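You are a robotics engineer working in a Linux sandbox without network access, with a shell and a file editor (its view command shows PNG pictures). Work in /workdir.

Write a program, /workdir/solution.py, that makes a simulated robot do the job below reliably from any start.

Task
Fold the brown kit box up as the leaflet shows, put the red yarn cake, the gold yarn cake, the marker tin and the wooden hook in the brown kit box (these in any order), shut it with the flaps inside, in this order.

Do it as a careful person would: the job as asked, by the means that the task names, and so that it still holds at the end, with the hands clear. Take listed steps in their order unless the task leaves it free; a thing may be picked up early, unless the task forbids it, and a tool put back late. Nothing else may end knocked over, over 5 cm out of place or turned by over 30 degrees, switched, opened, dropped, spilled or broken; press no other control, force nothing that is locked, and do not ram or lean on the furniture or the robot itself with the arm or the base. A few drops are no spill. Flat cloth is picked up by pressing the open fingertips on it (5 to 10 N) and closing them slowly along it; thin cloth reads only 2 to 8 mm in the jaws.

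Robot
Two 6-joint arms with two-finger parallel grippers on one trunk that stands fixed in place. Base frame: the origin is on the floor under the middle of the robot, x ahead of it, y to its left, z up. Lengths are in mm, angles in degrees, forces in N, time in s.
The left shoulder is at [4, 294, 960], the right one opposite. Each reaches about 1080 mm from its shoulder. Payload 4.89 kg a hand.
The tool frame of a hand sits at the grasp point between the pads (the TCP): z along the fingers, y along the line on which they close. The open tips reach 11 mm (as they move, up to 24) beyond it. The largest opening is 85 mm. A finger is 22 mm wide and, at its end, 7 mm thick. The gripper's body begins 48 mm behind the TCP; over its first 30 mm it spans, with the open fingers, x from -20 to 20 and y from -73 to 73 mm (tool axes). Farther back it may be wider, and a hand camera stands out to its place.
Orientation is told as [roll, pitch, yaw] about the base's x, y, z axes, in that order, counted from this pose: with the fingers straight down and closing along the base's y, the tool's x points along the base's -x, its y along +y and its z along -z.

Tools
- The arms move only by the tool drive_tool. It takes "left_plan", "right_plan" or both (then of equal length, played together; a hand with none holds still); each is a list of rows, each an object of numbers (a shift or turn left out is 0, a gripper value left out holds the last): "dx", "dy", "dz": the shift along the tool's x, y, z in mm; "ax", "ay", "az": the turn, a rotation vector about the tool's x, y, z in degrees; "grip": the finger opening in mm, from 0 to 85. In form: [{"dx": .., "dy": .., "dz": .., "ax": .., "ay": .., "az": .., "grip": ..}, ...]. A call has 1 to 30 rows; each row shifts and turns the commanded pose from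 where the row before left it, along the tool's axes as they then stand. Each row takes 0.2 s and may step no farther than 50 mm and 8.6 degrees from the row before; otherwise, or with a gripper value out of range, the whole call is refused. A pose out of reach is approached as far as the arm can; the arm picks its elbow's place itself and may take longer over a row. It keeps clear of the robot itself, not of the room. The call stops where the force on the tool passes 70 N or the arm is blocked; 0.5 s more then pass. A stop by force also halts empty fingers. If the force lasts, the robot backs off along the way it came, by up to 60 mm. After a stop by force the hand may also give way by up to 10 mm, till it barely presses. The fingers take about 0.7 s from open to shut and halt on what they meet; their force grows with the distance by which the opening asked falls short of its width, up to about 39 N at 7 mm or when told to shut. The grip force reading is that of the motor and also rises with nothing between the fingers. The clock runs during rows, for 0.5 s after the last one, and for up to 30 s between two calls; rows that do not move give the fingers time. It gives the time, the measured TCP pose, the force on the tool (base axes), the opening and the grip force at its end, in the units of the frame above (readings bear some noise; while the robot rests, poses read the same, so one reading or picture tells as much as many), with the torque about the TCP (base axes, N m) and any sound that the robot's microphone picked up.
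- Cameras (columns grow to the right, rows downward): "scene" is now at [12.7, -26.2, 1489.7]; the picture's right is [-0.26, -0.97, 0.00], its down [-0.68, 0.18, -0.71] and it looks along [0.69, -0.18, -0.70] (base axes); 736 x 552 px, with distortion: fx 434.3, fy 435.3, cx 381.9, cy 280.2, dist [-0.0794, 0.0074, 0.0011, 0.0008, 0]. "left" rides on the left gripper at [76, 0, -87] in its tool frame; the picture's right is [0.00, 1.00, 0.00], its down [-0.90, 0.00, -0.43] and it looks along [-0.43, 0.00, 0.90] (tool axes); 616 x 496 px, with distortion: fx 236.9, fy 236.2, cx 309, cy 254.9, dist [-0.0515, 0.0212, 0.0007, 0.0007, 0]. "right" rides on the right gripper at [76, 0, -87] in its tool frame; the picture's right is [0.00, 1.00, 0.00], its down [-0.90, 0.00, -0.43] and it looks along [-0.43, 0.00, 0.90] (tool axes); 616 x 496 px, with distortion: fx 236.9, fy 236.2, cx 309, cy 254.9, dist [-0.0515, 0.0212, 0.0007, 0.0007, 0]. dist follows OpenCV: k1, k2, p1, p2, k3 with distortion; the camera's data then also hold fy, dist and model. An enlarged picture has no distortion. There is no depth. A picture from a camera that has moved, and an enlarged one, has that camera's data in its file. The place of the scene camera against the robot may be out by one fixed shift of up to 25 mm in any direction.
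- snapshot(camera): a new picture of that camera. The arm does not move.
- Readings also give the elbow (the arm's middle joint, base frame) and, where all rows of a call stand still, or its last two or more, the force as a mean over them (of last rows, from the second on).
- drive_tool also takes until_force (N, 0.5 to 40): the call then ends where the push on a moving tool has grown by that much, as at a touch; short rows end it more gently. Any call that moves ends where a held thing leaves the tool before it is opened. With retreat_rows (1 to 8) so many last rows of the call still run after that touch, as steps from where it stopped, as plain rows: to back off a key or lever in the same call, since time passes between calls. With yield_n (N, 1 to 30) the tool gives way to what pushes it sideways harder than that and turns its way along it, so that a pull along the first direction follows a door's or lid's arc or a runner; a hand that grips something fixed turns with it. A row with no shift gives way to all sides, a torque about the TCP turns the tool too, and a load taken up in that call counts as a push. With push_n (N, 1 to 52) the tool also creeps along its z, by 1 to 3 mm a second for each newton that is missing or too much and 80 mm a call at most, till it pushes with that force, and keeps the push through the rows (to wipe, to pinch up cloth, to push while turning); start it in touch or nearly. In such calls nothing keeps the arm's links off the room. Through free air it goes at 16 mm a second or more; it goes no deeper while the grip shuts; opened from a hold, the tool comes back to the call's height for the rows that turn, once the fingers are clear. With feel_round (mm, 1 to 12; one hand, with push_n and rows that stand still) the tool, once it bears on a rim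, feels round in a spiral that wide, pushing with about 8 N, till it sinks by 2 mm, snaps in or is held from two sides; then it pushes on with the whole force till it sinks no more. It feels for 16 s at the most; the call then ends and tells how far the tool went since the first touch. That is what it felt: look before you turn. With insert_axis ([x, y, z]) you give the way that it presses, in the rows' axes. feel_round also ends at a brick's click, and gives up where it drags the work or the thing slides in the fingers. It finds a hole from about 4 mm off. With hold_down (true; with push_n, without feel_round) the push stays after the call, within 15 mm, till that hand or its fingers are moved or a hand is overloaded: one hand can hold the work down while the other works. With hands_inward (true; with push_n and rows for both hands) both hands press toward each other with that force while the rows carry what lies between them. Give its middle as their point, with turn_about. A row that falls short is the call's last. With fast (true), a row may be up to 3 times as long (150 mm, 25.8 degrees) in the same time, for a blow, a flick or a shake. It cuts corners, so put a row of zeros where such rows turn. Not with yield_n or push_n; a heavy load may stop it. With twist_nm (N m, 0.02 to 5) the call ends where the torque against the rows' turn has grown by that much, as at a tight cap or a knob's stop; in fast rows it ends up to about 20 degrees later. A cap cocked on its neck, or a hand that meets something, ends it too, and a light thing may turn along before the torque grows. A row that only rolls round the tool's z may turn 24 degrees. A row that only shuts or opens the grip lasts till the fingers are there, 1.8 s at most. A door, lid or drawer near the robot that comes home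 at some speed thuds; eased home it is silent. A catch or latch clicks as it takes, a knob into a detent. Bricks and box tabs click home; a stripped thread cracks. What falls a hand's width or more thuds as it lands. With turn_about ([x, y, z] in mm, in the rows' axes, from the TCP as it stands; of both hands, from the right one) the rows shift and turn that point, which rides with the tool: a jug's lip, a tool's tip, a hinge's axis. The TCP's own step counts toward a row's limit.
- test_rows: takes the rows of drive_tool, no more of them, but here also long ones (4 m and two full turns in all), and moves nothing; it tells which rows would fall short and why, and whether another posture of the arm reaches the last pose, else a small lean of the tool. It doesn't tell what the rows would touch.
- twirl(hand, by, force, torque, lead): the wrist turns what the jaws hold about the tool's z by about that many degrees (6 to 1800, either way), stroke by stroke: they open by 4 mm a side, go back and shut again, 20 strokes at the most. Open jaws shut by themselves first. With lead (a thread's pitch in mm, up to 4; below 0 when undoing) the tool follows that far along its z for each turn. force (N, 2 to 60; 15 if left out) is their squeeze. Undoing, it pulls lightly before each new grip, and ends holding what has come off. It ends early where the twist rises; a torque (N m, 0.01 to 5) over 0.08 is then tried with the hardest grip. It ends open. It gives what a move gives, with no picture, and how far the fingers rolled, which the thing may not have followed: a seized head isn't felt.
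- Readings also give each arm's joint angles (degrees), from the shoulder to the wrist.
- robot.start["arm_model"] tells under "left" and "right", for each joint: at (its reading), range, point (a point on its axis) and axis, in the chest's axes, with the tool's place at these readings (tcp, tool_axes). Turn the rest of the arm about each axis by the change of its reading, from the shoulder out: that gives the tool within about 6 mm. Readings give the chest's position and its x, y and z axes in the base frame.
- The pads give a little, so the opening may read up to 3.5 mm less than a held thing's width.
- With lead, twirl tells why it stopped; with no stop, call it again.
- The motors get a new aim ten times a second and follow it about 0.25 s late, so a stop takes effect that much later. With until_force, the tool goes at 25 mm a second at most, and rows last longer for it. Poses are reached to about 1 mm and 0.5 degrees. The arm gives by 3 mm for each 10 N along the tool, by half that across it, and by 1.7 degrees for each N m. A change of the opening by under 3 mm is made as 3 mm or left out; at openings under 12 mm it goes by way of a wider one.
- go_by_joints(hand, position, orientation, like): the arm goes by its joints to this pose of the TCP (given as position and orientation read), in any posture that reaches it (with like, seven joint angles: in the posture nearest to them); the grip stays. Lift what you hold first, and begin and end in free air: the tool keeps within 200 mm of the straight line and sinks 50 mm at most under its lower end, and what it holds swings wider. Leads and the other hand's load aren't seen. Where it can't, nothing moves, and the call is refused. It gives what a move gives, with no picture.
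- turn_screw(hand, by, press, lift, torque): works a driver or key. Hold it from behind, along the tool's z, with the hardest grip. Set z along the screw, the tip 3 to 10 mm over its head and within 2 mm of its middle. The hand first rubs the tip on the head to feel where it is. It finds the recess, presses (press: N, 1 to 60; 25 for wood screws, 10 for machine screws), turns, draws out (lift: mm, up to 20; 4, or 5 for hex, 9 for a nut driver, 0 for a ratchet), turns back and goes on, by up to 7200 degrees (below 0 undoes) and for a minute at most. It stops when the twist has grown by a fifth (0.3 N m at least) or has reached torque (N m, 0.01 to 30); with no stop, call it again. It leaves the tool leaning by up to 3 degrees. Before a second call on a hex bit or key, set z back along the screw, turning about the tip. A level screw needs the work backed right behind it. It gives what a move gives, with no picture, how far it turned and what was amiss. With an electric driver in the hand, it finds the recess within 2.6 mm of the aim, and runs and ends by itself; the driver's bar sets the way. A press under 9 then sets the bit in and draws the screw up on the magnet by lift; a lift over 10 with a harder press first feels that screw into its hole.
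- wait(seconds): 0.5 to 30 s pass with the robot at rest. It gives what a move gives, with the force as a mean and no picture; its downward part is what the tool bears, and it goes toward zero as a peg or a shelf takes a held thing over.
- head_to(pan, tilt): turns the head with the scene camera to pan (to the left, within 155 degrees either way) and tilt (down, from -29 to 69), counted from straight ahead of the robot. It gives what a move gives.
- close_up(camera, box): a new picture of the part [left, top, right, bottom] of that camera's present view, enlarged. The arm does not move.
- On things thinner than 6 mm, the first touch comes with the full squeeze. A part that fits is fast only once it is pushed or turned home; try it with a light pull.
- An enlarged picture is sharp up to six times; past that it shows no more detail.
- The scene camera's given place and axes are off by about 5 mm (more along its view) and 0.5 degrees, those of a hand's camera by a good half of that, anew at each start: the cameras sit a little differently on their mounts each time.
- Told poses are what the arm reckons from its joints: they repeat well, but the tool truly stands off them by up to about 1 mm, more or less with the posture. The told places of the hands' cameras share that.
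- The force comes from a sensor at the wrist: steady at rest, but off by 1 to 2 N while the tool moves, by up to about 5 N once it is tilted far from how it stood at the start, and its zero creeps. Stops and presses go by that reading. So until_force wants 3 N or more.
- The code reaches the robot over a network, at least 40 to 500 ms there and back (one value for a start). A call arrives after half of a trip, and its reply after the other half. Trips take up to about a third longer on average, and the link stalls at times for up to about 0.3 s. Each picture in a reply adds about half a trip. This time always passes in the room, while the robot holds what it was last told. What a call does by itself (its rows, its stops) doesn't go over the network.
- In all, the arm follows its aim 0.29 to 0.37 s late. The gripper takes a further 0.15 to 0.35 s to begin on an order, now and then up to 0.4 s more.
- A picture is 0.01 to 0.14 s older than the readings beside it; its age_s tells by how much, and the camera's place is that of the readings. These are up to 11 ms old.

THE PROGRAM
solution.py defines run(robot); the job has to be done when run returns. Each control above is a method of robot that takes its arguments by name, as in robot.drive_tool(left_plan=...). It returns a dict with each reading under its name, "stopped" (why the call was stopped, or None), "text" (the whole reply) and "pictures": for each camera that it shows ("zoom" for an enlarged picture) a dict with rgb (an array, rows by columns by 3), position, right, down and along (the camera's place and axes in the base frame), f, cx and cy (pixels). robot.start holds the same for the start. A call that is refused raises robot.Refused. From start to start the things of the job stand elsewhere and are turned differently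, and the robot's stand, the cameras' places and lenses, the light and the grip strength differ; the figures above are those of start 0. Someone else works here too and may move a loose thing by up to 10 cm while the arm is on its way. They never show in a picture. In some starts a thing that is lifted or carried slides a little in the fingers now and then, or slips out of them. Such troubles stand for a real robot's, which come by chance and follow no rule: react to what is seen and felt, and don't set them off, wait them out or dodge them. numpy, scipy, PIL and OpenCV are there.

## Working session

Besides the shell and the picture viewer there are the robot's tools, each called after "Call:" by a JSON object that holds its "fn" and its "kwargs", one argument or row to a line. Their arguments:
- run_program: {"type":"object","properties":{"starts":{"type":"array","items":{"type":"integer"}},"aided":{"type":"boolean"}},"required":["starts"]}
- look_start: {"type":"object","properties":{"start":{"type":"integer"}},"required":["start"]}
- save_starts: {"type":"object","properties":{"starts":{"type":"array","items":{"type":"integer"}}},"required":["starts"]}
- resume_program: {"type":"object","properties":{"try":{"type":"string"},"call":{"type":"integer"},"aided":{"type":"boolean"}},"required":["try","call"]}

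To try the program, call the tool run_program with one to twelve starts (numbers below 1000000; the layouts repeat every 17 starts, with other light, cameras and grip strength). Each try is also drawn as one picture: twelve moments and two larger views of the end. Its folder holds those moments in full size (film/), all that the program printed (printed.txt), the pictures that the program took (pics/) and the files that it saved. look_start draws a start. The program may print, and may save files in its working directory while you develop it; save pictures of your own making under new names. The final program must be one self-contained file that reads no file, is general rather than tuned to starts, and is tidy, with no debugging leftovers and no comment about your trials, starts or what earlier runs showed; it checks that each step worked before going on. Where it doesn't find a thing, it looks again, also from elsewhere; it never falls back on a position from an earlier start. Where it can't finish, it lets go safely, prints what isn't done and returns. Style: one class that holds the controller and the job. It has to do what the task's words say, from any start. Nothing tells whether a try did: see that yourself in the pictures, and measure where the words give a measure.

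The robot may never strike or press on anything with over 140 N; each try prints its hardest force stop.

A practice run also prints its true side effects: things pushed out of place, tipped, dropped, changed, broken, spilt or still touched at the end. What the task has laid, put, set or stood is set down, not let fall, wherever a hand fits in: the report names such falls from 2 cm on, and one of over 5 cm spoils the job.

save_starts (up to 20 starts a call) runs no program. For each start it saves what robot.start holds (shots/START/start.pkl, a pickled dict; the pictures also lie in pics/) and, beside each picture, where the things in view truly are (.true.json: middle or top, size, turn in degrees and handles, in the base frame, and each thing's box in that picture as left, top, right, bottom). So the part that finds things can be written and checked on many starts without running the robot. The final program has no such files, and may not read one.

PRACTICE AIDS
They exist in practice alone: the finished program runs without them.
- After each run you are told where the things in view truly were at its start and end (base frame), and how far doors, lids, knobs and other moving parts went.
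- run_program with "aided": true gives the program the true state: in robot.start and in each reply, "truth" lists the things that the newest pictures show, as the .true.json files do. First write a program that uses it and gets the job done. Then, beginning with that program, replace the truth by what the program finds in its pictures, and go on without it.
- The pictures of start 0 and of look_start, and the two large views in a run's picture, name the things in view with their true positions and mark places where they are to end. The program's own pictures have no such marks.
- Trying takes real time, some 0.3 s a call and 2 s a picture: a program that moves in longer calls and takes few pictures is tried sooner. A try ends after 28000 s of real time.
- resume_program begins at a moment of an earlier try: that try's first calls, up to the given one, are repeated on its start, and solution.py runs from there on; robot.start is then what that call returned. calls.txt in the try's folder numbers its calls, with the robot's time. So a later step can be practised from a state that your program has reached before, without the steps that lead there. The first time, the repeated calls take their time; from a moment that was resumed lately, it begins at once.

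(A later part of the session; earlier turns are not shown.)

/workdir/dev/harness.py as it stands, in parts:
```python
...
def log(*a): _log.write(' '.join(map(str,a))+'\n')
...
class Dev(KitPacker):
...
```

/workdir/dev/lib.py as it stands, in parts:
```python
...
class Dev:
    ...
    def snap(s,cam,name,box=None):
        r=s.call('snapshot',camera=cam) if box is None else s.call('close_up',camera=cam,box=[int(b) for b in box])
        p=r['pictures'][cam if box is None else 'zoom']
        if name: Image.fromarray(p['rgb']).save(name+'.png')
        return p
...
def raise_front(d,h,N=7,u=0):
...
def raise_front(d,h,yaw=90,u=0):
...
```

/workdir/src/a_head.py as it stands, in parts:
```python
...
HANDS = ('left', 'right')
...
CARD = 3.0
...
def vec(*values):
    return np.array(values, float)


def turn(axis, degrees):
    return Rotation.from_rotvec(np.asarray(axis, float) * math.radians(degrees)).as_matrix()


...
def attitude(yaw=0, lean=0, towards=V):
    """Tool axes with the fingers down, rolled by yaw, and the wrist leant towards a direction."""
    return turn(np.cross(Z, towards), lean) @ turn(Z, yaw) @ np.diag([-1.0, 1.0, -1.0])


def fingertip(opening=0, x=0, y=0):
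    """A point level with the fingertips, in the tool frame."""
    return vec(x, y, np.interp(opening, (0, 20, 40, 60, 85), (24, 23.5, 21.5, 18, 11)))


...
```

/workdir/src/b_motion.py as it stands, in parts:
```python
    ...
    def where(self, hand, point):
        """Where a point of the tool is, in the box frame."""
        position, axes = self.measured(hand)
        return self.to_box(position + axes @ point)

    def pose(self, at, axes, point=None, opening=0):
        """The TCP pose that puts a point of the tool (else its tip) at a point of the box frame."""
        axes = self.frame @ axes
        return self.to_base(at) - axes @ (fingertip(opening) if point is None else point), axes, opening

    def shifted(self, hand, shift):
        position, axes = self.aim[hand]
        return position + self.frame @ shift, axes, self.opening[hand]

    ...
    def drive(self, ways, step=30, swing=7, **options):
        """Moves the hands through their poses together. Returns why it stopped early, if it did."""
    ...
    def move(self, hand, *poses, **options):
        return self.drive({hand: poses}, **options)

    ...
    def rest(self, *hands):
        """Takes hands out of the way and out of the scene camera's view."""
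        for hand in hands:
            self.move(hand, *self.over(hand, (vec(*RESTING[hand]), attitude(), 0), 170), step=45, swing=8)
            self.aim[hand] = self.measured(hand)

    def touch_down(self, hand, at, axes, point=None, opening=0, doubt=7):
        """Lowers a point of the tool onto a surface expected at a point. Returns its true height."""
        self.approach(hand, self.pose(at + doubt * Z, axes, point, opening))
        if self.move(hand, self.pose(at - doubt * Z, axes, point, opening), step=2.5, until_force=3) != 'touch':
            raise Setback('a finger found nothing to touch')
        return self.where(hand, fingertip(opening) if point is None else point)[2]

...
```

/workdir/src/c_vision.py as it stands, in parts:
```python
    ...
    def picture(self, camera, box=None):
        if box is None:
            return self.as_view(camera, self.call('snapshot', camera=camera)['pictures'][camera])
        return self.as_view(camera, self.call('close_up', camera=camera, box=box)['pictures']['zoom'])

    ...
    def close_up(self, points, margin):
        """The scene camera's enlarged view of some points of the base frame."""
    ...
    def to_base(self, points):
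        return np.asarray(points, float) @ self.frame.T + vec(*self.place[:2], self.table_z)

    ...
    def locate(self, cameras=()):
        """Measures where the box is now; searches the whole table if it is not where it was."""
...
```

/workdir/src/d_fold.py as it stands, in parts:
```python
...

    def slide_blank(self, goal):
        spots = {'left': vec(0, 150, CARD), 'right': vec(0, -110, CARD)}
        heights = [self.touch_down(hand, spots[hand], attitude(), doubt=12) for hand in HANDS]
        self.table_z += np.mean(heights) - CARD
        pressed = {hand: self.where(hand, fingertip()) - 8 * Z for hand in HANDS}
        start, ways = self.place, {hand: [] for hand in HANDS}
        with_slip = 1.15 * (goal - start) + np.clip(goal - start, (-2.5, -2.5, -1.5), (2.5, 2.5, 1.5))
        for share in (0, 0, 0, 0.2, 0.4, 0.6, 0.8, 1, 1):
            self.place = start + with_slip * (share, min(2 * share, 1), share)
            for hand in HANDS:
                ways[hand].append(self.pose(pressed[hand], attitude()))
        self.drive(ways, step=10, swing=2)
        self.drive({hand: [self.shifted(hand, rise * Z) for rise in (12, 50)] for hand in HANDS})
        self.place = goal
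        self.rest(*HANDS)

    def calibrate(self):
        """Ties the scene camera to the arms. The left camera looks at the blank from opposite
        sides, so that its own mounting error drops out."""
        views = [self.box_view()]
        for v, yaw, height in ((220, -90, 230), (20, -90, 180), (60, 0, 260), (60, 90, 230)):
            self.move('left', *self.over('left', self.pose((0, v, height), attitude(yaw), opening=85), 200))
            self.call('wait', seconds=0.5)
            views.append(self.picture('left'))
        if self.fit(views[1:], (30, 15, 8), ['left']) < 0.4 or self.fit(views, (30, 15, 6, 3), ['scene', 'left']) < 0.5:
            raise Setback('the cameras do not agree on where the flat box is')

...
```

```bash
cd /workdir; python3 - <<'E'
s=open('src/d_fold.py').read()
i=s.index("    def slide_blank"); j=s.index("    def calibrate")
s=s[:i]+'''    def slide_blank(self, goal):
        """Drags the blank with a fingertip on each end. Only the one with the longer way presses
        hard, since a pressed panel is slow to turn."""
        spots = {'left': vec(0, 190, CARD), 'right': vec(0, -150, CARD)}
        heights = [self.touch_down(hand, spots[hand], attitude(), doubt=12) for hand in HANDS]
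        self.table_z += np.mean(heights) - CARD
        start, pressed = self.place, {hand: self.where(hand, fingertip()) for hand in HANDS}
        with_slip = goal - start + np.clip((goal - start) / 2, (-5, -5, -1), (5, 5, 1))
        leader = max(HANDS, key=lambda hand: np.linalg.norm(
            (turn(Z, goal[2]) - self.frame) @ spots[hand] + (goal - start) * (1, 1, 0)))
        ways = {hand: [] for hand in HANDS}
        for share in (0, 0, 0, 0.2, 0.4, 0.6, 0.8, 1, 1):
            self.place = start + with_slip * (share, min(2 * share, 1), share)
            for hand in HANDS:
                ways[hand].append(self.pose(pressed[hand] - Z * (10 if hand == leader else 2.5), attitude()))
        self.drive(ways, step=12, swing=2)
        self.drive({hand: [self.shifted(hand, rise * Z) for rise in (13, 50)] for hand in HANDS})
        self.place = goal
        self.rest(*HANDS)

'''+s[j:]
open('src/d_fold.py','w').write(s)
E
./mk
```

```text
(no output)
```

Call:
{"fn": "run_program", "kwargs": {
  "starts": [1],
  "aided": true
}}

```text
start 1: the program ran to its end; ended at 370 s after 183 calls; force stops 0; side effects: kit box back is still touched; picture: runs/041_start1/film.png
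truly, at the start (base frame, mm): brown kit box middle [781.0, -4.0, 741.0], turned 28.0 degrees; yarn cake middle [667.0, -223.0, 756.0], turned -73.0 degrees; brown kit box inside top [780.0, -2.0, 743.0], turned 28.0 degrees; yarn cake middle [881.0, -308.0, 756.0], turned 94.0 degrees; marker tin middle [761.0, -300.0, 749.0], turned -92.0 degrees; wooden hook middle [714.0, -360.0, 748.0], turned 170.0 degrees; brown kit box lid middle [688.0, 172.0, 741.0], turned to 0.0 degrees (shut 90.0, open 0.0); brown kit box lid flap middle [645.0, 254.0, 741.0], turned to 0.0 degrees (shut 90.0, open 0.0); brown kit box right lid wing middle [785.0, 227.0, 741.0], turned to 0.0 degrees (shut 90.0, open 0.0); brown kit box back wall middle [733.0, 87.0, 741.0], turned to -0.0 degrees (shut 90.0, open 0.0); brown kit box left lid wing middle [588.0, 123.0, 741.0], turned to 0.0 degrees (shut 90.0, open 0.0); brown kit box right back ear middle [841.0, 143.0, 741.0], turned to 0.0 degrees (shut 90.0, open 0.0); brown kit box left back ear middle [626.0, 29.0, 741.0], turned to 0.0 degrees (shut 90.0, open 0.0); brown kit box right side middle [889.0, 53.0, 741.0], turned to 0.0 degrees (shut 90.0, open 0.0); brown kit box left side middle [673.0, -61.0, 741.0], turned to 0.0 degrees (shut 90.0, open 0.0); crown band middle [686.0, -695.0, 774.0], turned -90.0 degrees
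truly, at the end (base frame, mm): brown kit box middle [666.0, 110.0, 741.0], turned 1.0 degrees; brown kit box inside top [666.0, 111.0, 743.0], turned 1.0 degrees; brown kit box back wall middle [664.0, 212.0, 741.0], turned to -0.1 degrees (shut 90.0, open 0.0); brown kit box left back ear middle [592.0, 184.0, 771.0], turned to 83.4 degrees (shut 90.0, open 0.0); brown kit box right back ear middle [737.0, 187.0, 771.0], turned to 84.5 degrees (shut 90.0, open 0.0); brown kit box lid middle [661.0, 309.0, 742.0], turned to 0.7 degrees (shut 90.0, open 0.0); brown kit box left lid wing middle [550.0, 309.0, 742.0], turned to 0.2 degrees (shut 90.0, open 0.0); brown kit box right lid wing middle [773.0, 315.0, 742.0], turned to 0.3 degrees (shut 90.0, open 0.0); brown kit box left side middle [566.0, 107.0, 767.0], turned to 81.9 degrees (shut 90.0, open 0.0); brown kit box right side middle [767.0, 112.0, 767.0], turned to 80.2 degrees (shut 90.0, open 0.0); brown kit box lid flap middle [659.0, 401.0, 743.0], turned to 0.1 degrees (shut 90.0, open 0.0); brown kit box left front ear middle [597.0, 35.0, 771.0], turned to 91.0 degrees (shut 90.0, open 0.0); brown kit box right front ear middle [740.0, 39.0, 772.0], turned to 92.6 degrees (shut 90.0, open 0.0); brown kit box front wall middle [668.0, 16.0, 761.0], turned to 49.6 degrees (shut 90.0, open 0.0); brown kit box inner wall middle [669.0, 3.0, 810.0], turned to 56.6 degrees (shut 90.0, open 0.0); brown kit box wall top middle [669.0, -2.0, 783.0], turned to 1.3 degrees (shut 90.0, open 0.0)
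truly, parts that move: brown kit box lid turns from 90 (shut) to 0 (open) degrees: 0 at the start, -0.5 to 0.7 on the way, 0.7 at the end; brown kit box lid flap turns from 90 (shut) to 0 (open) degrees: 0 at the start, 0 to 0.1 on the way, 0.1 at the end; brown kit box right lid wing turns from 90 (shut) to 0 (open) degrees: 0 at the start, 0 to 0.4 on the way, 0.3 at the end; brown kit box back wall turns from 90 (shut) to 0 (open) degrees: -0 at the start, -0.1 to 0.4 on the way, -0.1 at the end; brown kit box left lid wing turns from 90 (shut) to 0 (open) degrees: 0 at the start, 0 to 0.3 on the way, 0.2 at the end; brown kit box right back ear turns from 90 (shut) to 0 (open) degrees: 0 at the start, -10.2 to 155.8 on the way, 84.5 at the end; brown kit box left back ear turns from 90 (shut) to 0 (open) degrees: 0 at the start, -14.9 to 157.3 on the way, 83.4 at the end; brown kit box right side turns from 90 (shut) to 0 (open) degrees: 0 at the start, 0 to 139.5 on the way, 80.2 at the end
)
    ~~~~~~~~~~~~^^^^^^^^^^^^^^^^^^^^^^^^^^^^^^^^^^^^^^^^^^^^^^^^^^^^^^^^^
  File "solution.py", line 555, in fold_up
    self.locate()
    ~~~~~~~~~~~^^
  File "solution.py", line 419, in locate
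    raise Setback('the box cannot be seen clearly')
<run_path>.Setback: the box cannot be seen clearly
```

```bash
cd /workdir; ./pr | grep -vE "settle<|approach<|rest<|picture<|  *\^|~~" | cut -c1-170 | head -130
```

```text
runs/041_start1
== find_blank call 0 t=0 
3 find_blank head_to
4 find_blank wait
 FIT 0.95 place[779.6 6.6 27.7] moved[-5.4 1.6 -0.3] err[-1.4 10.6 -0.3] scene[-0. 8. 8.3 0.4 -0. 0.]
== square_up call 5 t=8 
 FIT 0.99 place[778.9 5.6 27.7] moved[-0.8 -1. -0.] err[-2.1 9.6 -0.3] scene[-0. 7.4 7.7 0.3 -0. 0.]
10 touch_down<slide_blank L[-0. 190.4 3.4] F[-0.2 0.1 1.5] STOP touch
14 touch_down<slide_blank R[0.3 -150. 2.8] F[0.2 -0. 1.8] STOP touch
15 slide_blank<square_up L[-0.3 190.3 2.9] F[-0.3 0.7 6.7] R[4.3 -149.9 2.4] F[7.4 0. 15.7]
16 slide_blank<square_up L[-0.4 189.7 50.4] F[0.1 0.5 -0.2] R[-0.5 -150.6 42.9] F[0.2 0.6 0.4]
 FIT 0.72 place[681. 90.2 7.1] moved[13.9 -25.3 7.1] err[-2. 9.2 0.1]
23 touch_down<slide_blank L[0.5 189.8 3.2] F[-0.1 0.3 1.2] STOP touch
27 touch_down<slide_blank R[0.5 -150.4 2.7] F[0.6 0.1 1.2] STOP touch
28 slide_blank<square_up L[-0.4 190.1 3.3] F[-2.9 -0.5 6.] R[5.5 -149.7 2.4] F[8.4 -1.8 17.5]
29 slide_blank<square_up L[0.7 189.6 50.6] F[0.4 0.5 -0.4] R[0.1 -150.9 42.6] F[0.4 -0.2 0.2]
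 FIT 0.63 place[664.1 118.2 1.] moved[-3.1 2.6 1.] err[-1.9 10.2 0.]
== calibrate call 32 t=74 
34 calibrate L[-0.2 220. 227.8] F[-0.7 0.3 0.4] g85
35 calibrate wait
37 calibrate L[-0.6 20.2 185.6] F[-0.1 0.6 -0.1] g85
38 calibrate wait
40 calibrate L[-0.1 60.2 257.2] F[-0.2 -0.1 -0.3] g85
41 calibrate wait
43 calibrate L[0.1 60. 227.2] F[-0.2 0.2 0.5] g85
44 calibrate wait
 FIT 0.51 place[666.9 106.6 1.4] moved[2.8 -11.5 0.4] err[0.9 -1.4 0.4] left[2.6 -0.4 -0.1 0.1 -0.1 -0.3]
 FIT 0.54 place[667. 106.6 1.4] moved[0.1 -0. -0.] err[1. -1.4 0.4] scene[13.2 -1.7 8.3 0.1 -0.1 -0.3] left[2.4 -0.2 -0.2 0.1 -0.1 -0.3]
== fold_sides call 45 t=92 
49 touch_down<pin R[-0.2 -36.2 9.] F[0.6 0.5 1.2] STOP touch
50 push<pin R[-0.3 -36.2 8.4] F[-1.3 -1.8 34.7]
 FIT 0.53 place[667.1 106.8 1.5] moved[0.1 0.2 0.1] err[1.1 -2.2 0.5]
55 break_crease<fold_up L[-161.5 0.6 -2.1] F[-0.2 -0.1 0.]
56 push<break_crease L[-159. 0.4 -2.8] F[-13.1 -0.2 2.]
57 push<break_crease L[-152.5 0.8 22.] F[-8.2 1.1 -0.7] LS=29
58 break_crease<fold_up L[-127.9 0.5 45.2] F[-4.2 0.9 0.] LS=68
59 break_crease<fold_up L[-158.3 -0. 68.] F[-0. -0.1 -0.2] LS=32
63 bend<fold_up L[-77.3 0.5 27.9] F[-9. 1. 7.2] LS=140 LF=-10 LB=-10
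64 bend<fold_up wait LS=142 LF=-15 LB=-15
65 bend<fold_up L[-141. 0.5 29.3] F[0.2 0.3 0.2] LS=82 LF=-1 LB=-1
 FIT 0.31 place[667.3 106.8 0.9] moved[0.2 0.1 -0.6] err[0.3 -2.2 -0.1]
70 touch_down<break_crease L[166.9 -0.3 1.8] F[-1.1 1.1 2.9] STOP touch
71 break_crease<fold_up L[161.1 0.4 1.7] F[0.4 0.6 1.8]
72 push<break_crease L[158.4 0.8 1.7] F[10.9 0.7 1.6]
73 push<break_crease L[151.2 1.3 27.1] F[8.5 1.3 0.3] RS=30
74 break_crease<fold_up L[130.4 0.9 47.5] F[5.3 2.4 3.6] RS=64
75 break_crease<fold_up L[158.3 -0.9 66.2] F[-0.2 0.5 0.1] RS=29
79 bend<fold_up L[78. -0.6 29.8] F[5.2 0.1 6.8] RS=138 RF=-5 RB=-5
80 bend<fold_up wait RS=140 RF=-10 RB=-10
81 bend<fold_up L[141.3 -0.2 29.5] F[-0.5 0.1 0.5] RS=80 RF=-1 RB=-1
== fold_ears call 81 t=168 LS=82 LF=-1 LB=-1 RS=80 RF=-1 RB=-1
 FIT 0.42 place[666.2 106.9 1.3] moved[-1.2 0.1 0.4] err[0.2 -2.1 0.3]
86 fold_ear<fold_ears L[-66.3 37. 11.7] F[0.3 0.9 0.9] LB=157 LS=80
87 fold_ear<fold_ears wait
88 fold_ear<fold_ears L[-57.9 104.9 14.1] F[1.7 -0.1 4.2] LB=84 LS=76
92 fold_ear<fold_ears L[66.5 36. 12.1] F[-0.7 0.7 0.7] RB=156 RS=78
93 fold_ear<fold_ears wait
94 fold_ear<fold_ears L[59.1 104.3 14.1] F[-2.4 -0.4 4.5] RB=85 RS=76
100 touch_down<pin L[-0.6 35.6 6.3] F[-0.6 -0.1 2.9] STOP touch
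101 push<pin L[-0.5 35.5 5.6] F[1.9 -1.2 33.7]
 FIT 0.40 place[666.3 106.5 1.] moved[0.1 -0.5 -0.3] err[0.3 -1.5 -0.]
106 fold_ear<fold_ears R[-71.7 -32.6 12.] F[1.3 -0.4 -0.1] LF=162 LS=79
107 fold_ear<fold_ears wait
108 fold_ear<fold_ears R[-59. -104.3 11.8] F[0.5 0.5 0.7] LF=91
112 fold_ear<fold_ears R[72.8 -33.5 11.5] F[-0.9 0.2 0.7] RF=162
113 fold_ear<fold_ears wait
114 fold_ear<fold_ears R[59.8 -104.6 14.8] F[-3.3 0.3 6.6] RF=80 RS=72
118 bend<fold_ears R[109.5 -44.3 42.4] F[2.7 0.3 0.5] RS=92
119 bend<fold_ears R[143.9 -44.5 30.3] F[0.1 0.4 0.3] RS=81
123 bend<fold_ears R[-107.4 -44.4 41.] F[-4.6 -0.2 1.3] LS=92
124 bend<fold_ears R[-141.7 -44.6 29.2] F[0.8 -0.2 0.4] LS=82
== lock_front call 124 t=267 LS=82 LF=91 LB=84 RS=81 RF=80 RB=85
 FIT 0.26 place[666.3 106.4 1.] moved[-0.1 -0. -0.] err[0.3 -1.6 -0.]
 FIT 0.25 place[666.2 106.4 1.] moved[-3.8 1.4 -0.] err[0.2 -1.6 -0.]
 FIT 0.56 place[666.8 106.7 1.2] moved[-3.2 -3.3 0.3] err[0.8 -1.3 0.2]
134 touch_down<raise_front R[-1.6 -204.9 1.7] F[0.4 -0. 0.7] g40 STOP touch
135 raise_front<lock_front R[-1. -199.9 1.6] F[0.7 -0.6 1.9] g40
136 push<raise_front R[-0.8 -195.1 1.5] F[-0. -5.8 2.3] g40
137 push<raise_front R[-1.3 -193. 19.9] F[-0.4 -8.2 0.6] g40 IW=4 WT=5 FW=5
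138 raise_front<lock_front R[-1.6 -192.5 14.7] F[0.7 -7.7 0.7] g40
139 raise_front<lock_front R[0.9 -193.3 14.5] F[1.8 -10.8 1.1] g40
140 push<raise_front R[0.7 -191.2 25.5] F[1. -4.2 -0.5] g40 WT=6 FW=10
141 push<raise_front R[0.8 -187.2 37.1] F[1. -2.7 -1.5] g40 IW=7 WT=8 FW=15
142 push<raise_front R[1. -181. 50.5] F[0.7 -3.1 -1.1] g40 FW=21
143 push<raise_front R[0.4 -174.3 62.1] F[-0. -2. -1.7] g40 FW=28
144 push<raise_front R[0.6 -166.5 74.4] F[0.8 -2.3 -0.6] g40 FW=34
145 raise_front<lock_front R[0.7 -95.9 104.3] F[1.4 -1.6 0.5] g40 FW=79 RS=79 RF=87
146 raise_front<lock_front R[0.4 -150.3 109.7] F[0.3 -0. 0.1] g40 IW=1 WT=1 FW=36
147 roll_front<lock_front R[0.4 -112.5 97.7] F[0.8 -1.8 2.7] g42 IW=5 WT=5 FW=73
148 roll_front<lock_front R[0.6 -59. 61.2] F[0.2 -0.7 11.4] g47 IW=6 WT=8 FW=91 RF=94 LF=97
149 roll_front<lock_front R[1.1 -60.3 39.] F[-3.4 -3.7 19.8] g73 IW=56 WT=12 FW=76 RF=93 LF=91
150 roll_front<lock_front R[1. -63.3 38.2] F[-1.5 -3.2 17.6] g73 IW=60 FW=72
151 roll_front<lock_front R[0.9 -67.9 36.6] F[0.7 -2.4 13.] g73 IW=64 FW=68
152 roll_front<lock_front R[0.9 -69.9 35.9] F[0.5 -2. 9.6] g73 IW=67 FW=65
153 roll_front<lock_front R[1. -72.4 34.5] F[0.7 -1.1 6.6] g73 IW=70 FW=62
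154 roll_front<lock_front R[0.9 -67.7 36.6] F[-1. -5.1 14.4] g73 IW=67 WT=10 FW=68
155 roll_front<lock_front R[1.1 -70.2 34.2] F[-4.6 -13.9 35.3] g74 IW=72 FW=65
156 roll_front<lock_front R[1.1 -73.2 32.9] F[-5.5 -14.5 30.6] g74 IW=76 FW=62
157 roll_front<lock_front R[1.3 -74.9 32.] F[-7.1 -14.7 29.4] g74 IW=78 FW=60
158 roll_front<lock_front R[1.4 -76.4 30.9] F[-4.9 -13.3 24.7] g74 IW=80 FW=58
159 roll_front<lock_front R[1.7 -77.5 29.6] F[-4.3 -16.2 27.7] g74 IW=81 FW=56
163 touch_down<roll_front R[-0.1 -73.6 60.2] F[-0.2 -0.4 3.8] STOP touch IW=98 FW=61
164 push<roll_front R[-0.1 -73.1 59.7] F[-1.7 -0.5 8.4]
165 push<roll_front R[-0.1 -71.2 58.6] F[-6. -0.1 29.1] FW=63 RF=96
 FIT 0.25 place[665.7 112.2 1.] moved[-1.1 5.5 -0.3] err[-0.3 3.2 -0.]
 FIT 0.32 place[666.8 70.4 1.5] moved[-3.2 -9.6 4.5] err[0.8 -38.6 0.5]
== crease_lid call 169 t=346 LS=82 LF=91 LB=84 RS=80 RF=93 RB=85 IW=57 WT=9 FW=50
174 touch_down<pin R[0.2 169.3 9.] F[0.6 0.6 1.2] STOP touch
175 push<pin R[0.1 169.1 8.2] F[-1.4 -4. 35.]
 FIT 0.23 place[666.6 70.4 1.3] moved[-0.2 0.1 -0.2] err[0.6 -38.6 0.3]
 FIT 0.29 place[665.6 108.8 1.2] moved[-4.4 3.8 -0.2] err[-0.4 -0.2 0.2]
 FIT 0.29 place[665.7 108.7 1.1] moved[-4.3 3.7 -0.] err[-0.3 -1.3 0.1]
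FAILED Traceback (most recent call last):
 File "solution.py", line 814, in run
 for x in steps[names.index(FIRST) if FIRST else 0:names.index(LAST)+1 if LAST else None]: d.stage(x)
 File "solution.py", line 807, in stage
 step()
 File "solution.py", line 668, in crease_lid
 self.fold_up('flap', 112, 2, 62, yaw=-90, force=17, overhanging=True)
 File "solution.py", line 555, in fold_up
 self.locate()
 File "solution.py", line 419, in locate
 raise Setback('the box cannot be seen clearly')
<run_path>.Setback: the box cannot be seen clearly
```

View /workdir/runs/041_start1/film.png

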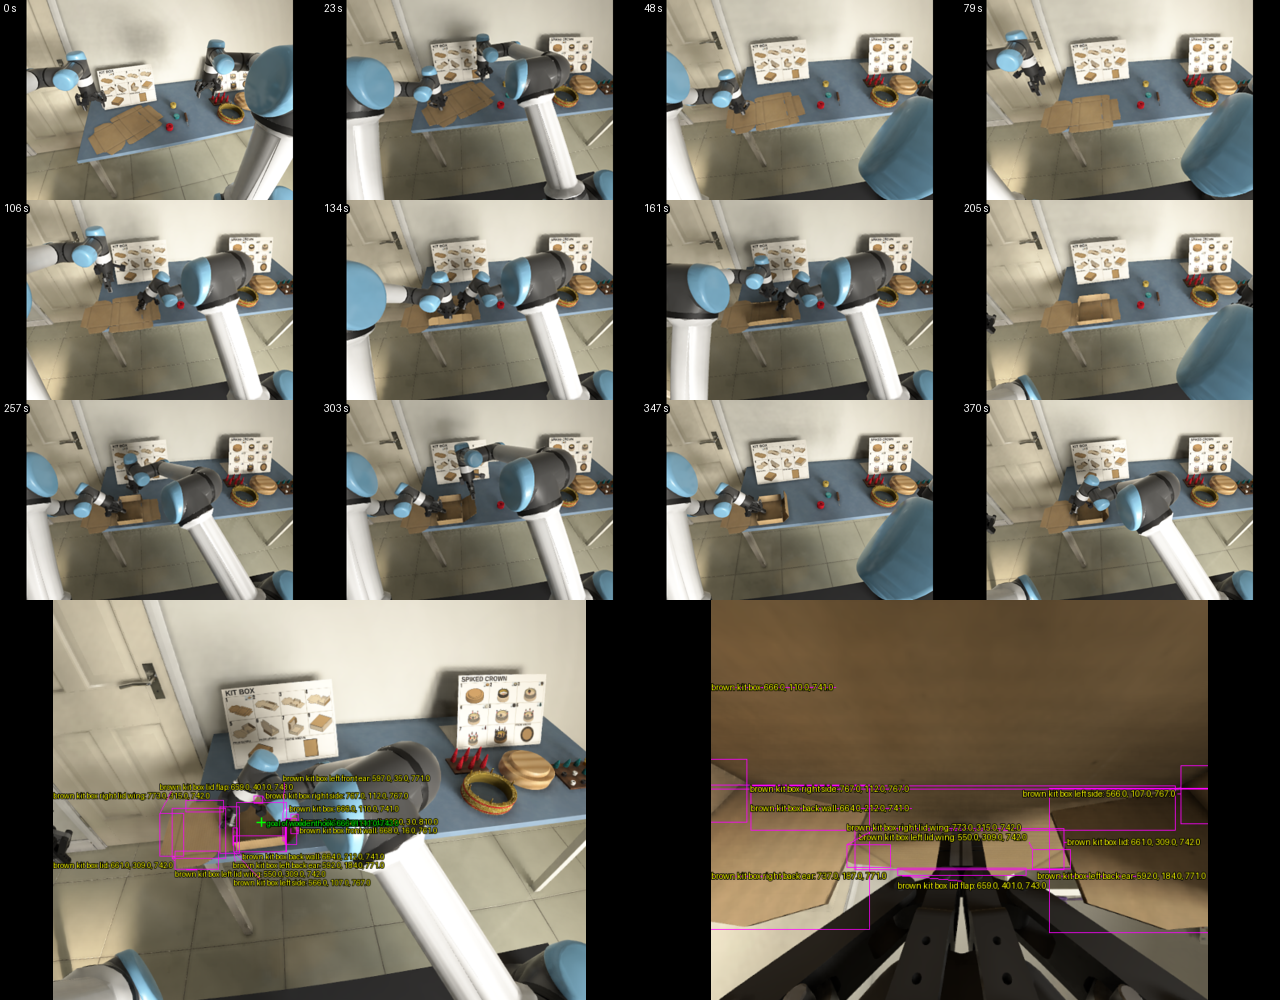

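```bash
cd /workdir; grep -n "^def " dev/lib.py | tr '\n' ' '; sed -n '/^def gait/,/^def liftlid/p' dev/lib.py | head -90; cat dev/e9.py dev/e10.py | head -40
```

```text
7:def rotm(axis,deg): 9:def from_rpy(o): return Rot.from_euler('xyz',o,degrees=True).as_matrix()@R0 10:def to_rpy(R): return Rot.from_matrix(R@R0).as_euler('xyz',degrees=True) 11:def V(*a): return np.array(a,float) 12:def frame(z,y): 103:def ori(yaw=0,lean=0,az=0): 107:def still(d,h,n=2,**kw): return d.path({h:[(*d.cmd[h],None)]*n},**kw) 108:def tipof(d,h): 110:def hold(d,h,at,R,n=15): 115:def print(*a): builtins.print(*a,file=_log) 116:def hold(d,h,at,R,n=25): 119:def settle(d,h,tip,R,g=None): 121:def axis(R,v): return [float(x) for x in R.T@V(*v)] 122:def hold(d,h,at,R,n=25,bias=(0,0)): 126:def rel(d,h,steps,**kw): 133:def resync(d,h): 135:def lift(d,h,z=110): 138:def park(d,h): 141:def slide(d,h,O,yaw): 149:def fold(d,h,hinge,n,L,top,yaw,deep=.7,N=13): 167:def ear(d,h,su,sv,top,R,z=14,r=46): 177:def raise_front(d,h,N=7,u=0): 191:def raise_front(d,h,yaw=90,u=0): 209:def catch(d,h,hinge,n,L,yaw,N,deep=.7,to=30,end=65,tag=''): 227:def pose(d,at,R,pt,g=None): 230:def point(d,h,pt,cmd=False): 232:def gait(d,h): 255:def sidepath(hinge,n,L,R=None): 263:def pushside(d,h,su,tops,w=0): 273:def roll(d,h,G=40): 284:def ear(d,h,su,sv,top,R,z=12,r=46,w=2): 294:def heard(d): 298:def crease(d,h,hinge,n,L,top,yaw,N=13,deep=.7,w=2): 308:def overfold(d,h,hinge,n,L,top,yaw,w=2,start=60): 317:def liftlid(d,h,to=55): 325:def lidpt(b,l,a,u=0,off=1.5): 329:def liftlid(d,h): 340:def backfinger(d,b,l,a,lean,g,gap=0): 346:def straddle(d,th,g=76,zA=40,press=0): def gait(d,h):
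    L=107.7; G=40; n=V(0,-1,0); hinge=V(0,-76.5,1.5)
    # ori(90): tool x -> -v, tool y -> -u.  The card is met by the -x face.
    A=V(-11,26.5,21.5); Bp=V(-11,-26.5,21.5)
    base=ori(90,4,90); R=rotm(Z,-6)@base
    def P(s,z): return V(-26.5,-76.5-s,z)
    go=lambda w,**k:d.path({h:w},**k)
    go([pose(d,P(L+7,90),R,A,G)]); go([pose(d,P(L+7,6),R,A)]); d.sync(h); go([pose(d,P(L+7,6),R,A)])
    go([pose(d,P(L+7,-.7),R,A)]); go([pose(d,P(L+2,-.7),R,A)])
    def kw(N): return dict(push_n=N,insert_axis=axis(d.B.T@d.cmd[h][1],-n))
    def rep(t): d.st(f'{t} A{point(d,h,A)} B{point(d,h,Bp)}',[h])
    rel(d,h,[(0,0,0)]*4,**kw(9)); rep('push')
    rel(d,h,[Z*2.5-n*.12*k for k in range(8)],**kw(9)); rep('lift')
    a=point(d,h,A,True); R1=rotm((0,1,0),15)@R
    go([pose(d,a,R1,A)],turn=3); rep('roll')
    R2=rotm(Z,6)@R1; R3=rotm(Z,12)@R1
    b=pose(d,a,R2,A); b2=d.L(b[0]+b[1]@Bp)
    go([b,pose(d,b2,R3,Bp)],turn=2); rep('yaw')
    for k in range(5):
        rel(d,h,[Z*3-n*(.9+.5*k)]*4,**kw(5.5)); rep('lift')
    resync(d,h); b=point(d,h,Bp,True); R=d.B.T@d.cmd[h][1]
    def at(phi): a=math.radians(phi); return V(b[0],-76.5-L*math.cos(a)-1.5,1.5+L*math.sin(a)-13)
    for p in (60,75,88): go([pose(d,at(p),R,Bp)],step=10); rep(f'fw{p}')
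def sidepath(hinge,n,L,R=None):
    n=V(*n,0); hinge=V(*hinge,1.5)
    def at(phi,r=None):
        a=math.radians(phi)
        if phi<=96: s,z=L*math.cos(a)+1.5*math.sin(a),L*math.sin(a)-12
        else: r=r or L-12; s,z=r*math.cos(a)+1.5*math.sin(a),r*math.sin(a)-1.5*math.cos(a)
        return hinge+n*(s+11)+Z*z
    return at
def pushside(d,h,su,tops,w=0):
    R=ori(0); at=sidepath((su*96.5,0),(su,0),51.5)
    d.go(h,at(30)*V(1,1,0)+Z*95,R,0); d.go(h,at(30),R)
    for top in tops:
        up=[45,60,75,90]+([] if top<100 else list(np.linspace(100,top,5)))
        if top<100: up[-1]=top
        d.gos(h,[at(p) for p in up],R); d.st('top',[h])
        if w: d.call('wait',seconds=w)
        d.gos(h,[at(p) for p in up[-2::-1]],R); d.st('rel',[h])
    d.go(h,at(40)*V(1,1,0)+Z*95,R)
def roll(d,h,G=40):
    R=ori(0); L=107.7
    d.go(h,(0,-150,110),d.B.T@d.cmd[h][1]); d.st('back',[h])
    def at(phi):
        a=math.radians(phi); return V(0,-76.5-L*math.cos(a)-1.5-13-G/2,1.5+L*math.sin(a)-13)
    d.go(h,(0,-210,110),R); d.go(h,at(35),R)
    d.gos(h,[at(p) for p in (45,60,70,80,90)],R); d.st('fw90',[h])
    for a in (10,20,35,50,65,80,90):
        r=44; t=math.radians(a)
        c=V(0,-76.5+r*math.sin(t)-1.5*math.cos(t),52.5+r*math.cos(t)+1.5*math.sin(t))
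        d.go(h,c+V(0,-6.5-G/2,0),R); d.st(f'roll{a}',[h])
def ear(d,h,su,sv,top,R,z=12,r=46,w=2):
    hinge=V(su*96.5,sv*73.3,0); out=V(su,0,0); along=V(0,sv,0)
    def at(phi):
        a=math.radians(phi); e=along*math.cos(a)-out*math.sin(a); nrm=out*math.cos(a)+along*math.sin(a)
        corners=[R[:,0]*i*11+R[:,1]*j*6.5 for i in(-1,1) for j in(-1,1)]+[R[:,0]*i*7.5+R[:,1]*j*13 for i in(-1,1) for j in(-1,1)]
        return hinge+e*r+nrm*(1.5+max(c@nrm for c in corners))+Z*z
    d.go(h,at(-20)+Z*75,R,0); d.go(h,at(-20),R)
    d.gos(h,[at(p) for p in np.linspace(-10,top,14)],R); d.st('etop',[h])
    if w: d.call('wait',seconds=w)
    d.gos(h,[at(p) for p in np.linspace(top-15,70,7)]+[at(70)+Z*75],R); d.st('erel',[h])
def heard(d):
    t=d.r.get('text','')
    i=[t.find(w) for w in ('click','sound','thud','heard') if w in t]
    if i: print('   HEARD',t[max(0,min(i)-60):min(i)+120].replace('\n',' | '))
def crease(d,h,hinge,n,L,top,yaw,N=13,deep=.7,w=2):
    catch(d,h,hinge,n,L,yaw,N,deep)
    R=ori(yaw); at=sidepath(hinge,n,L); nn=V(*n,0)
    def at2(p):
        q=at(p); q[2]=max(q[2],3); return q
    d.go(h,at2(20)+nn*6+Z*25,R); d.go(h,at2(20)+nn*6,R)
    up=[25,35,45,60,75,90]+list(np.linspace(100,top,7))
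    d.gos(h,[at2(p) for p in up],R); d.st('top',[h])
    if w: d.call('wait',seconds=w)
    d.gos(h,[at2(p) for p in up[-2:2:-1]]+[at2(60)*V(1,1,0)+Z*90],R); d.st('rel',[h])
def overfold(d,h,hinge,n,L,top,yaw,w=2,start=60):
    R=ori(yaw); at=sidepath(hinge,n,L); nn=V(*n,0)
    def at2(p):
        q=at(p); q[2]=max(q[2],3); return q
    d.go(h,at2(start)*V(1,1,0)+Z*90,R,0); d.go(h,at2(start),R)
    up=[75,90]+list(np.linspace(100,top,7))
    d.gos(h,[at2(p) for p in up],R); d.st('top',[h])
    if w: d.call('wait',seconds=w)
    d.gos(h,[at2(p) for p in up[-2::-1]]+[at2(70)*V(1,1,0)+Z*90],R); d.st('rel',[h])
def liftlid(d,h,to=55):
def run(robot):
    d=Dev(robot)
    d.see('s',(0,150,30),200); d.setbox(); d.grip['left']=0; d.grip['right']=0
    h='left'
    liftlid(d,h)
    d.see('a',(0,100,80),250); d.st('x')
    resync(d,'right'); lift(d,'right',120)
    d.see('b',(0,100,80),250); d.st('x')
def run(robot):
    d=Dev(robot)
    d.see('s',(0,50,50),200); d.setbox(); d.grip['left']=0; d.grip['right']=0
    h='right'; R=ori(90,25,-90)
    d.path({h:[pose(d,V(0,-65,110),R,EDGE),pose(d,V(0,-65,66),R,EDGE)]})
    d.path({h:[pose(d,V(0,-65,50),R,EDGE)]},until_force=3); d.st(f'touch {point(d,h,EDGE)}',[h])
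    still(d,h,5,push_n=15,hold_down=True,insert_axis=axis(R,(0,0,-1))); d.st(f'hold {point(d,h,EDGE)}',[h])
    h='left'; go=lambda w,**k:d.path({h:w},**k)
    def at(b,l,a,lean): return pose(d,lidpt(b,l,a),ori(-90,lean,90),EDGE)
    go([at(45,5,105,40),at(60,10,105,35),at(75,12,105,30),at(90,18,105,25)],step=20); d.st('up',[h])
    go([at(90,30,105,25),at(90,40,105,25),at(90,50,105,25)],step=15); d.st('50',[h]); d.see('a',(0,0,60),150)
    for l in (60,66,72,78):
        go([at(90,l,105,25)],step=6); d.st(str(l),[h])
    d.see('b',(0,0,60),150)
    resync(d,'right'); rel(d,'right',[(0,-3,8),(0,-30,40),(0,-100,30)]); d.st('free')
    for l in (84,90,91.5):
        go([at(90,l,105,25)],step=6); d.st(str(l),[h]); heard(d)
    d.see('c',(0,0,60),150)
    d.call('wait',seconds=3)
    go([at(90,80,105,25)],step=6); d.st('off',[h]);
    go([at(90,60,105,25),at(80,40,105,25)],step=10); d.st('off',[h]);
    d.see('d',(0,0,60),150); d.call('wait',seconds=10); d.st('end')
```

```bash
cd /workdir; for r in 27 28 29; do ./pr $r | cut -c1-190 | grep -nE "roll|gait|pinch|up" | head -30; done; sed -n 143,150p runs/041_start1/calls.txt | cut -c1-250
```

```text
7:[10] pinch32 t=213 R tip[0.2 -63.7 22.3] F[-1.9 1.3 1.7] g32 box[-0. -0. -0.] -6 LS=91 RS=91 LF=92 RF=92 FW=90 WT=98 IW=45
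9:[12] pinch24 t=216 R tip[0.2 -66.7 23.2] F[0.9 -0.5 2.3] g26 box[-0. -0. -0.] -6 LS=91 RS=91 LF=91 RF=90 FW=90 WT=97 IW=52
11:[14] pinch18 t=219 R tip[-0.1 -69.6 22.6] F[-2. 0.5 0.8] g21 box[-0. -0. -0.] -6 LS=91 RS=91 LF=90 RF=90 FW=89 WT=97 IW=62
13:[16] pinch13 t=222 R tip[0.1 -70.4 22.8] F[-0.5 5.4 -0.3] g20 box[-0. -0. -0.] -6 LS=91 RS=91 LF=90 RF=90 FW=89 WT=94 IW=67 BW=1
15:[18] pinch9 t=225 R tip[0. -71.3 22.8] F[-0. 7.8 -0.1] g19 box[0.1 -1. -0.] -6 LS=91 RS=91 LF=90 RF=90 FW=89 WT=90 IW=73 BW=1
6:[9] pinch18 t=236 R tip[0. -69. 8.1] F[-1.1 2.5 0.1] g22 box[-0. -0. -0.] -6 LS=89 RS=89 LF=90 RF=90 FW=90 WT=81 IW=85 BW=1
8:[11] pinch12 t=240 R tip[-0.1 -71. 8.1] F[-1.1 -2.8 -0.4] g16 box[-0. -0. -0.] -6 LS=88 RS=88 LF=91 RF=91 FW=90 WT=72 IW=100 BW=1
10:[13] pinch0 t=243 R tip[0.3 -74.2 8.5] F[-1.1 -6.2 1.6] g10 box[-0.1 1. -0.] -6 LS=88 RS=88 LF=90 RF=90 FW=90 WT=71 IW=110
12:[15] pinch0 t=245 R tip[0.2 -74.2 8.4] F[-0.1 -3. 2.1] g10 box[-0.1 1. -0.] -6 LS=88 RS=88 LF=90 RF=90 FW=90 WT=71 IW=109
40:[18] up t=250 R tip[-0.1 -71.1 99.6] F[-0.3 0.7 -0.4] g30 box[-0.1 1. -0.] -6 LS=89 RS=89 LF=90 RF=90 FW=90 WT=76 IW=102
9:[15] up t=275 R tip[-0.2 -72.2 95.2] F[-0.4 0.4 -0.2] g0 box[-0. -0. -0.] -6 LS=89 RS=89 LF=90 RF=90 FW=89 WT=90 IW=90
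143 297.9 s drive_tool
144 299.5 s drive_tool
145 302.1 s drive_tool
146 303.3 s drive_tool
147 308.5 s drive_tool
148 314.2 s drive_tool
149 317.9 s drive_tool
150 319.4 s drive_tool
```

```bash
cd /workdir; for r in 24 25 26; do ./pr $r | cut -c1-190 | grep -nE "roll|gait|pinch|back|fw" | head -30; done; ls runs/02[4-7]*/ | head -60; tail -22 runs/026*/solution.py
```

```text
22:[49] roll A[-26.2 -182. 19.5] B[24.7 -187.6 6.] t=162 R tip[-1.7 -195.7 13.7] F[0.8 -8.4 0.4] g40 box[-0. -0. -0.] -6 LS=84 RS=83 LF=67 RF=65 FW=5 WT=5 IW=4
29:[56] fw60 A[-25.7 -138.4 97.] B[25.4 -133.7 83.7] t=174 R tip[1.1 -147. 91.2] F[0.3 -4.5 2.8] g40 box[-0.1 1. -0.] -6 LS=74 RS=73 LF=73 RF=72 FW=47 WT=12 IW=11
30:[57] fw75 A[-26. -111.5 106.8] B[25.1 -106.7 93.5] t=175 R tip[0.8 -120. 101.1] F[1.5 -2.6 1.5] g40 box[-0.1 1. -0.] -6 LS=73 RS=71 LF=80 RF=80 FW=64 WT=11 IW=10
31:[58] fw88 A[-26.6 -87. 109.6] B[24.4 -82.2 96.1] t=177 R tip[0.2 -95.5 103.8] F[0.1 -1.9 -0.8] g40 box[-0.1 1. -0.] -6 LS=73 RS=71 LF=86 RF=86 FW=81 WT=8 IW=7
32:[59] back t=178 R tip[-0.1 -149.9 110.5] F[0.8 -0.2 0.1] g40 box[-0.1 1. -0.] -6 LS=73 RS=71 RF=65 FW=38 WT=1 IW=1
33:[62] fw90 t=185 R tip[-0.6 -111.8 95.7] F[0.1 -1.8 0.1] g40 box[-0.1 1. -0.] -6 LS=71 RS=70 LF=88 RF=88 FW=85 WT=6 IW=5
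34:[63] roll10 t=186 R tip[-0.6 -97.5 96.5] F[1.1 -1.2 0.6] g40 box[-0.1 1. -0.] -6 LS=71 RS=70 LF=93 RF=94 FW=92 WT=7 IW=6
35:[64] roll20 t=187 R tip[-0.5 -90.3 95.] F[-1.3 -2.1 0.7] g40 box[-0.1 1. -0.] -6 LS=71 RS=70 LF=98 RF=98 FW=93 WT=10 IW=8
36:[65] roll35 t=188 R tip[-0.5 -79.1 91.] F[1. -2.2 3.2] g40 box[-0.1 1. -0.] -6 LS=71 RS=70 LF=109 RF=108 FW=96 WT=13 IW=12
37:[66] roll50 t=190 R tip[-0.5 -69.9 83.9] F[-0.7 -1.5 4.] g40 box[-0.1 1. -0.] -6 LS=71 RS=70 LF=110 RF=109 FW=96 WT=25 IW=14
38:[67] roll65 t=191 R tip[-0.3 -63.3 76.2] F[-0.6 -0.3 6.3] g40 ERR4 box[-0.1 1. -0.] -6 LS=71 RS=71 LF=113 RF=113 FW=97 WT=37 IW=14
39:[68] roll80 t=192 R tip[-0.4 -58.4 67.2] F[-1. 0.8 10.2] g41 ERR6 box[-0.1 1. -0.] -6 LS=74 RS=74 LF=121 RF=120 FW=96 WT=50 IW=15
40:[69] roll90 t=193 R tip[-0.4 -55.8 63.3] F[-3.9 4. 15.7] g42 ERR9 box[-0.1 1. -0.] -6 LS=76 RS=76 LF=123 RF=123 FW=96 WT=51 IW=19
12:[30] roll A[-26.3 -181.7 19.5] B[24.7 -187. 5.9] t=170 R tip[-1.7 -195.3 13.7] F[0.5 -8.7 0.3] g40 box[-0. -0. -0.] -6 LS=84 RS=83 RF=92 FW=5 WT=5 IW=5 LID=-1
19:[37] fw60 A[-24.9 -138.5 96.5] B[26.2 -133.6 83.3] t=182 R tip[2. -146.9 90.9] F[0.8 -4.6 3.7] g40 box[-0.1 1. -0.] -6 LS=84 RS=83 LF=93 RF=92 FW=48 WT=11 IW=10
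20:[38] fw75 A[-25.3 -111.4 106.3] B[25.8 -106.4 92.9] t=184 R tip[1.6 -119.8 100.6] F[1.3 -1.9 1.2] g40 box[-0.1 1. -0.] -6 LS=84 RS=83 LF=93 RF=92 FW=66 WT=10 IW=9
21:[39] fw88 A[-26.1 -87.4 109.1] B[24.9 -82.4 95.6] t=185 R tip[0.7 -95.8 103.3] F[0.7 -1.6 -0.8] g40 box[-0.1 1. -0.] -6 LS=84 RS=83 LF=93 RF=92 FW=81 WT=8 IW=7
22:[40] back t=186 R tip[-0.4 -150.2 109.8] F[0.8 0.1 -0.1] g40 box[-0.1 1. -0.] -6 LS=84 RS=83 RF=92 FW=38 WT=1 IW=1 LID=-1
23:[43] fw90 t=193 R tip[0.5 -111.7 96.] F[-0. -1.6 0.7] g40 box[-0.1 1. -0.] -6 LS=84 RS=83 LF=93 RF=92 FW=86 WT=5 IW=4
24:[44] roll10 t=194 R tip[-0.3 -97.5 95.4] F[-0.6 -2.1 -0.6] g40 box[-0.1 1. -0.] -6 LS=84 RS=83 LF=93 RF=93 FW=91 WT=8 IW=7
25:[45] roll20 t=196 R tip[0.3 -90.4 93.9] F[0.1 -2.5 0.4] g40 box[-0.1 1. -0.] -6 LS=84 RS=83 LF=99 RF=98 FW=91 WT=12 IW=10
26:[46] roll35 t=197 R tip[0.1 -79.5 91.1] F[-0.8 -2.1 2.5] g40 box[-0.1 1. -0.] -6 LS=84 RS=83 LF=107 RF=105 FW=92 WT=16 IW=13
27:[47] roll50 t=198 R tip[0.4 -70.8 83.5] F[0.6 -1.2 4.1] g41 box[-0.1 1. -0.] -6 LS=83 RS=83 LF=107 RF=105 FW=92 WT=28 IW=14
28:[48] roll65 t=199 R tip[0.2 -63. 74.3] F[-0.3 -0.2 4.7] g41 box[-0.1 1. -0.] -6 LS=83 RS=83 LF=106 RF=106 FW=92 WT=43 IW=14
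29:[49] roll80 t=200 R tip[0.4 -59.7 63.8] F[0. -0.4 4.1] g41 box[-0.1 1. -0.] -6 LS=83 RS=83 LF=105 RF=104 FW=92 WT=62 IW=13
30:[50] roll90 t=201 R tip[0.6 -57.4 58.6] F[-0.2 1.2 8.8] g42 ERR5 box[-0.1 1. -0.] -6 LS=84 RS=84 LF=105 RF=104 FW=92 WT=62 IW=21
runs/024_start6/:
calls.txt
film
film.png
log.txt
pics
printed.txt
s.png
solution.py

runs/025_start6/:
b.png
calls.txt
film
film.png
log.txt
pics
printed.txt
s.png
solution.py

runs/026_start6/:
b.png
calls.txt
film
film.png
log.txt
pics
printed.txt
s.png
solution.py

runs/027_start6/:
a.png
b.png
calls.txt
film
film.png
log.txt
pics
printed.txt
s.png
solution.py
    for a in (10,20,35,50,65,80,90):
        r=44; t=math.radians(a)
        c=V(0,-76.5+r*math.sin(t)-1.5*math.cos(t),52.5+r*math.cos(t)+1.5*math.sin(t))
        d.go(h,c+V(0,-6.5-G/2,0),R); d.st(f'roll{a}',[h])
def ear(d,h,su,sv,top,R,z=12,r=46,w=2):
    hinge=V(su*96.5,sv*73.3,0); out=V(su,0,0); along=V(0,sv,0)
    def at(phi):
        a=math.radians(phi); e=along*math.cos(a)-out*math.sin(a); nrm=out*math.cos(a)+along*math.sin(a)
        corners=[R[:,0]*i*11+R[:,1]*j*6.5 for i in(-1,1) for j in(-1,1)]+[R[:,0]*i*7.5+R[:,1]*j*13 for i in(-1,1) for j in(-1,1)]
        return hinge+e*r+nrm*(1.5+max(c@nrm for c in corners))+Z*z
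    d.go(h,at(-20)+Z*75,R,0); d.go(h,at(-20),R)
    d.gos(h,[at(p) for p in np.linspace(-10,top,14)],R); d.st('etop',[h])
    if w: d.call('wait',seconds=w)
    d.gos(h,[at(p) for p in np.linspace(top-15,70,7)]+[at(70)+Z*75],R); d.st('erel',[h])
def run(robot):
    d=Dev(robot)
    d.see('s',(0,-30,30),170); d.setbox()
    h='right'
    ear(d,h,-1,-1,165,ori(0)); ear(d,h,1,-1,165,ori(0))
    pushside(d,h,1,(93,)); pushside(d,h,-1,(93,))
    d.setbox(); gait(d,h); roll(d,h)
    d.see('b',(0,-30,30),170)
```

```bash
cd /workdir; sed -n 20,102p dev/lib.py | grep -n -A14 "def go\b\|def go(\|def gos\|def path" | head -60; cat >> dev/harness.py <<'E'
def _snap(s,at=(0,0,40),r=130):
    s.close_up(s.to_base([vec(*at)+r*vec(i,j,0)*.8 for i in(-1,1) for j in(-1,1)]),0); log('  SNAP',s.n+1)
Dev.snap=_snap
E
cat > dev/x2.py <<'E'

def _f(s):
    s.rest('right'); s.locate(); s.raise_front()
    hand, opening, length = 'right', 40, 107.7
    def at(v, z, width=opening): return s.pose((0, v, z), attitude(), opening=width)
    s.move(hand, at(-210, 110), *[at(-91 - opening / 2 - length * c, length * s_ - 11.5) for c, s_ in map(cos_sin, (35, 45, 60, 70, 80, 90))])
    s.snap((0,-80,70),100); s.picture('right'); s.picture('left')
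_f.__name__='lock_front'; Dev.lock_front=_f
E
./mk 41 lock_front --last lock_front --extra x2.py
```

```text
35:    def path(s,way,step=30,turn=7,**kw):
36-        """way: {hand:[(p,R,grip)...]} world TCP poses, same count for both hands"""
37-        n=len(next(iter(way.values()))); rows={h:[] for h in way}; poses={h:[] for h in way}
38-        cur={h:s.cmd[h] for h in way}
39-        for i in range(n):
40-            m=1
41-            for h in way:
42-                p,R,g=way[h][i]; p0,Ra=cur[h]
43-                m=max(m,math.ceil(np.linalg.norm(p-p0)/step-1e-6),math.ceil(math.degrees(Rot.from_matrix(Ra.T@R).magnitude())/turn-1e-6))
44-            for h in way:
45-                p,R,g=way[h][i]; p0,Ra=cur[h]; rv=Rot.from_matrix(Ra.T@R).as_rotvec()
46-                pp,Rp=p0,Ra
47-                for j in range(1,m+1):
48-                    q=p0+(p-p0)*j/m; Q=Ra@Rot.from_rotvec(rv*j/m).as_matrix()
49-                    d=Rp.T@(q-pp); a=np.degrees(rv/m)
--
66:    def go(s,h,tip,R,g=None,**kw): return s.path({h:[s.tp(h,tip,R,g)]},**kw)
67:    def gos(s,h,tips,R,g=None,**kw): return s.path({h:[s.tp(h,t,R,g) for t in tips]},**kw)
68-    def snap(s,cam,name,box=None):
69-        r=s.call('snapshot',camera=cam) if box is None else s.call('close_up',camera=cam,box=[int(b) for b in box])
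70-        p=r['pictures'][cam if box is None else 'zoom']
71-        if name: Image.fromarray(p['rgb']).save(name+'.png')
72-        return p
73-    def proj(s,pic,P):
74-        d=V(*P)-pic['position']; z=d@pic['along']
75-        return V(pic['cx']+pic['f']*(d@pic['right'])/z,pic['cy']+pic['f']*(d@pic['down'])/z)
76-    def see(s,name,at=(0,0,30),w=200,cam='scene'):
77-        if cam=='scene':
78-            if not hasattr(s,'scenepic'): s.scenepic=s.snap('scene',None)
79-            pic=s.scenepic
80-        else: pic=s.snap(cam,None)
81-        c=s.proj(pic,s.W(at)); H,Wd=pic['rgb'].shape[:2]; h=w*H/Wd
041_start1 call 124
```

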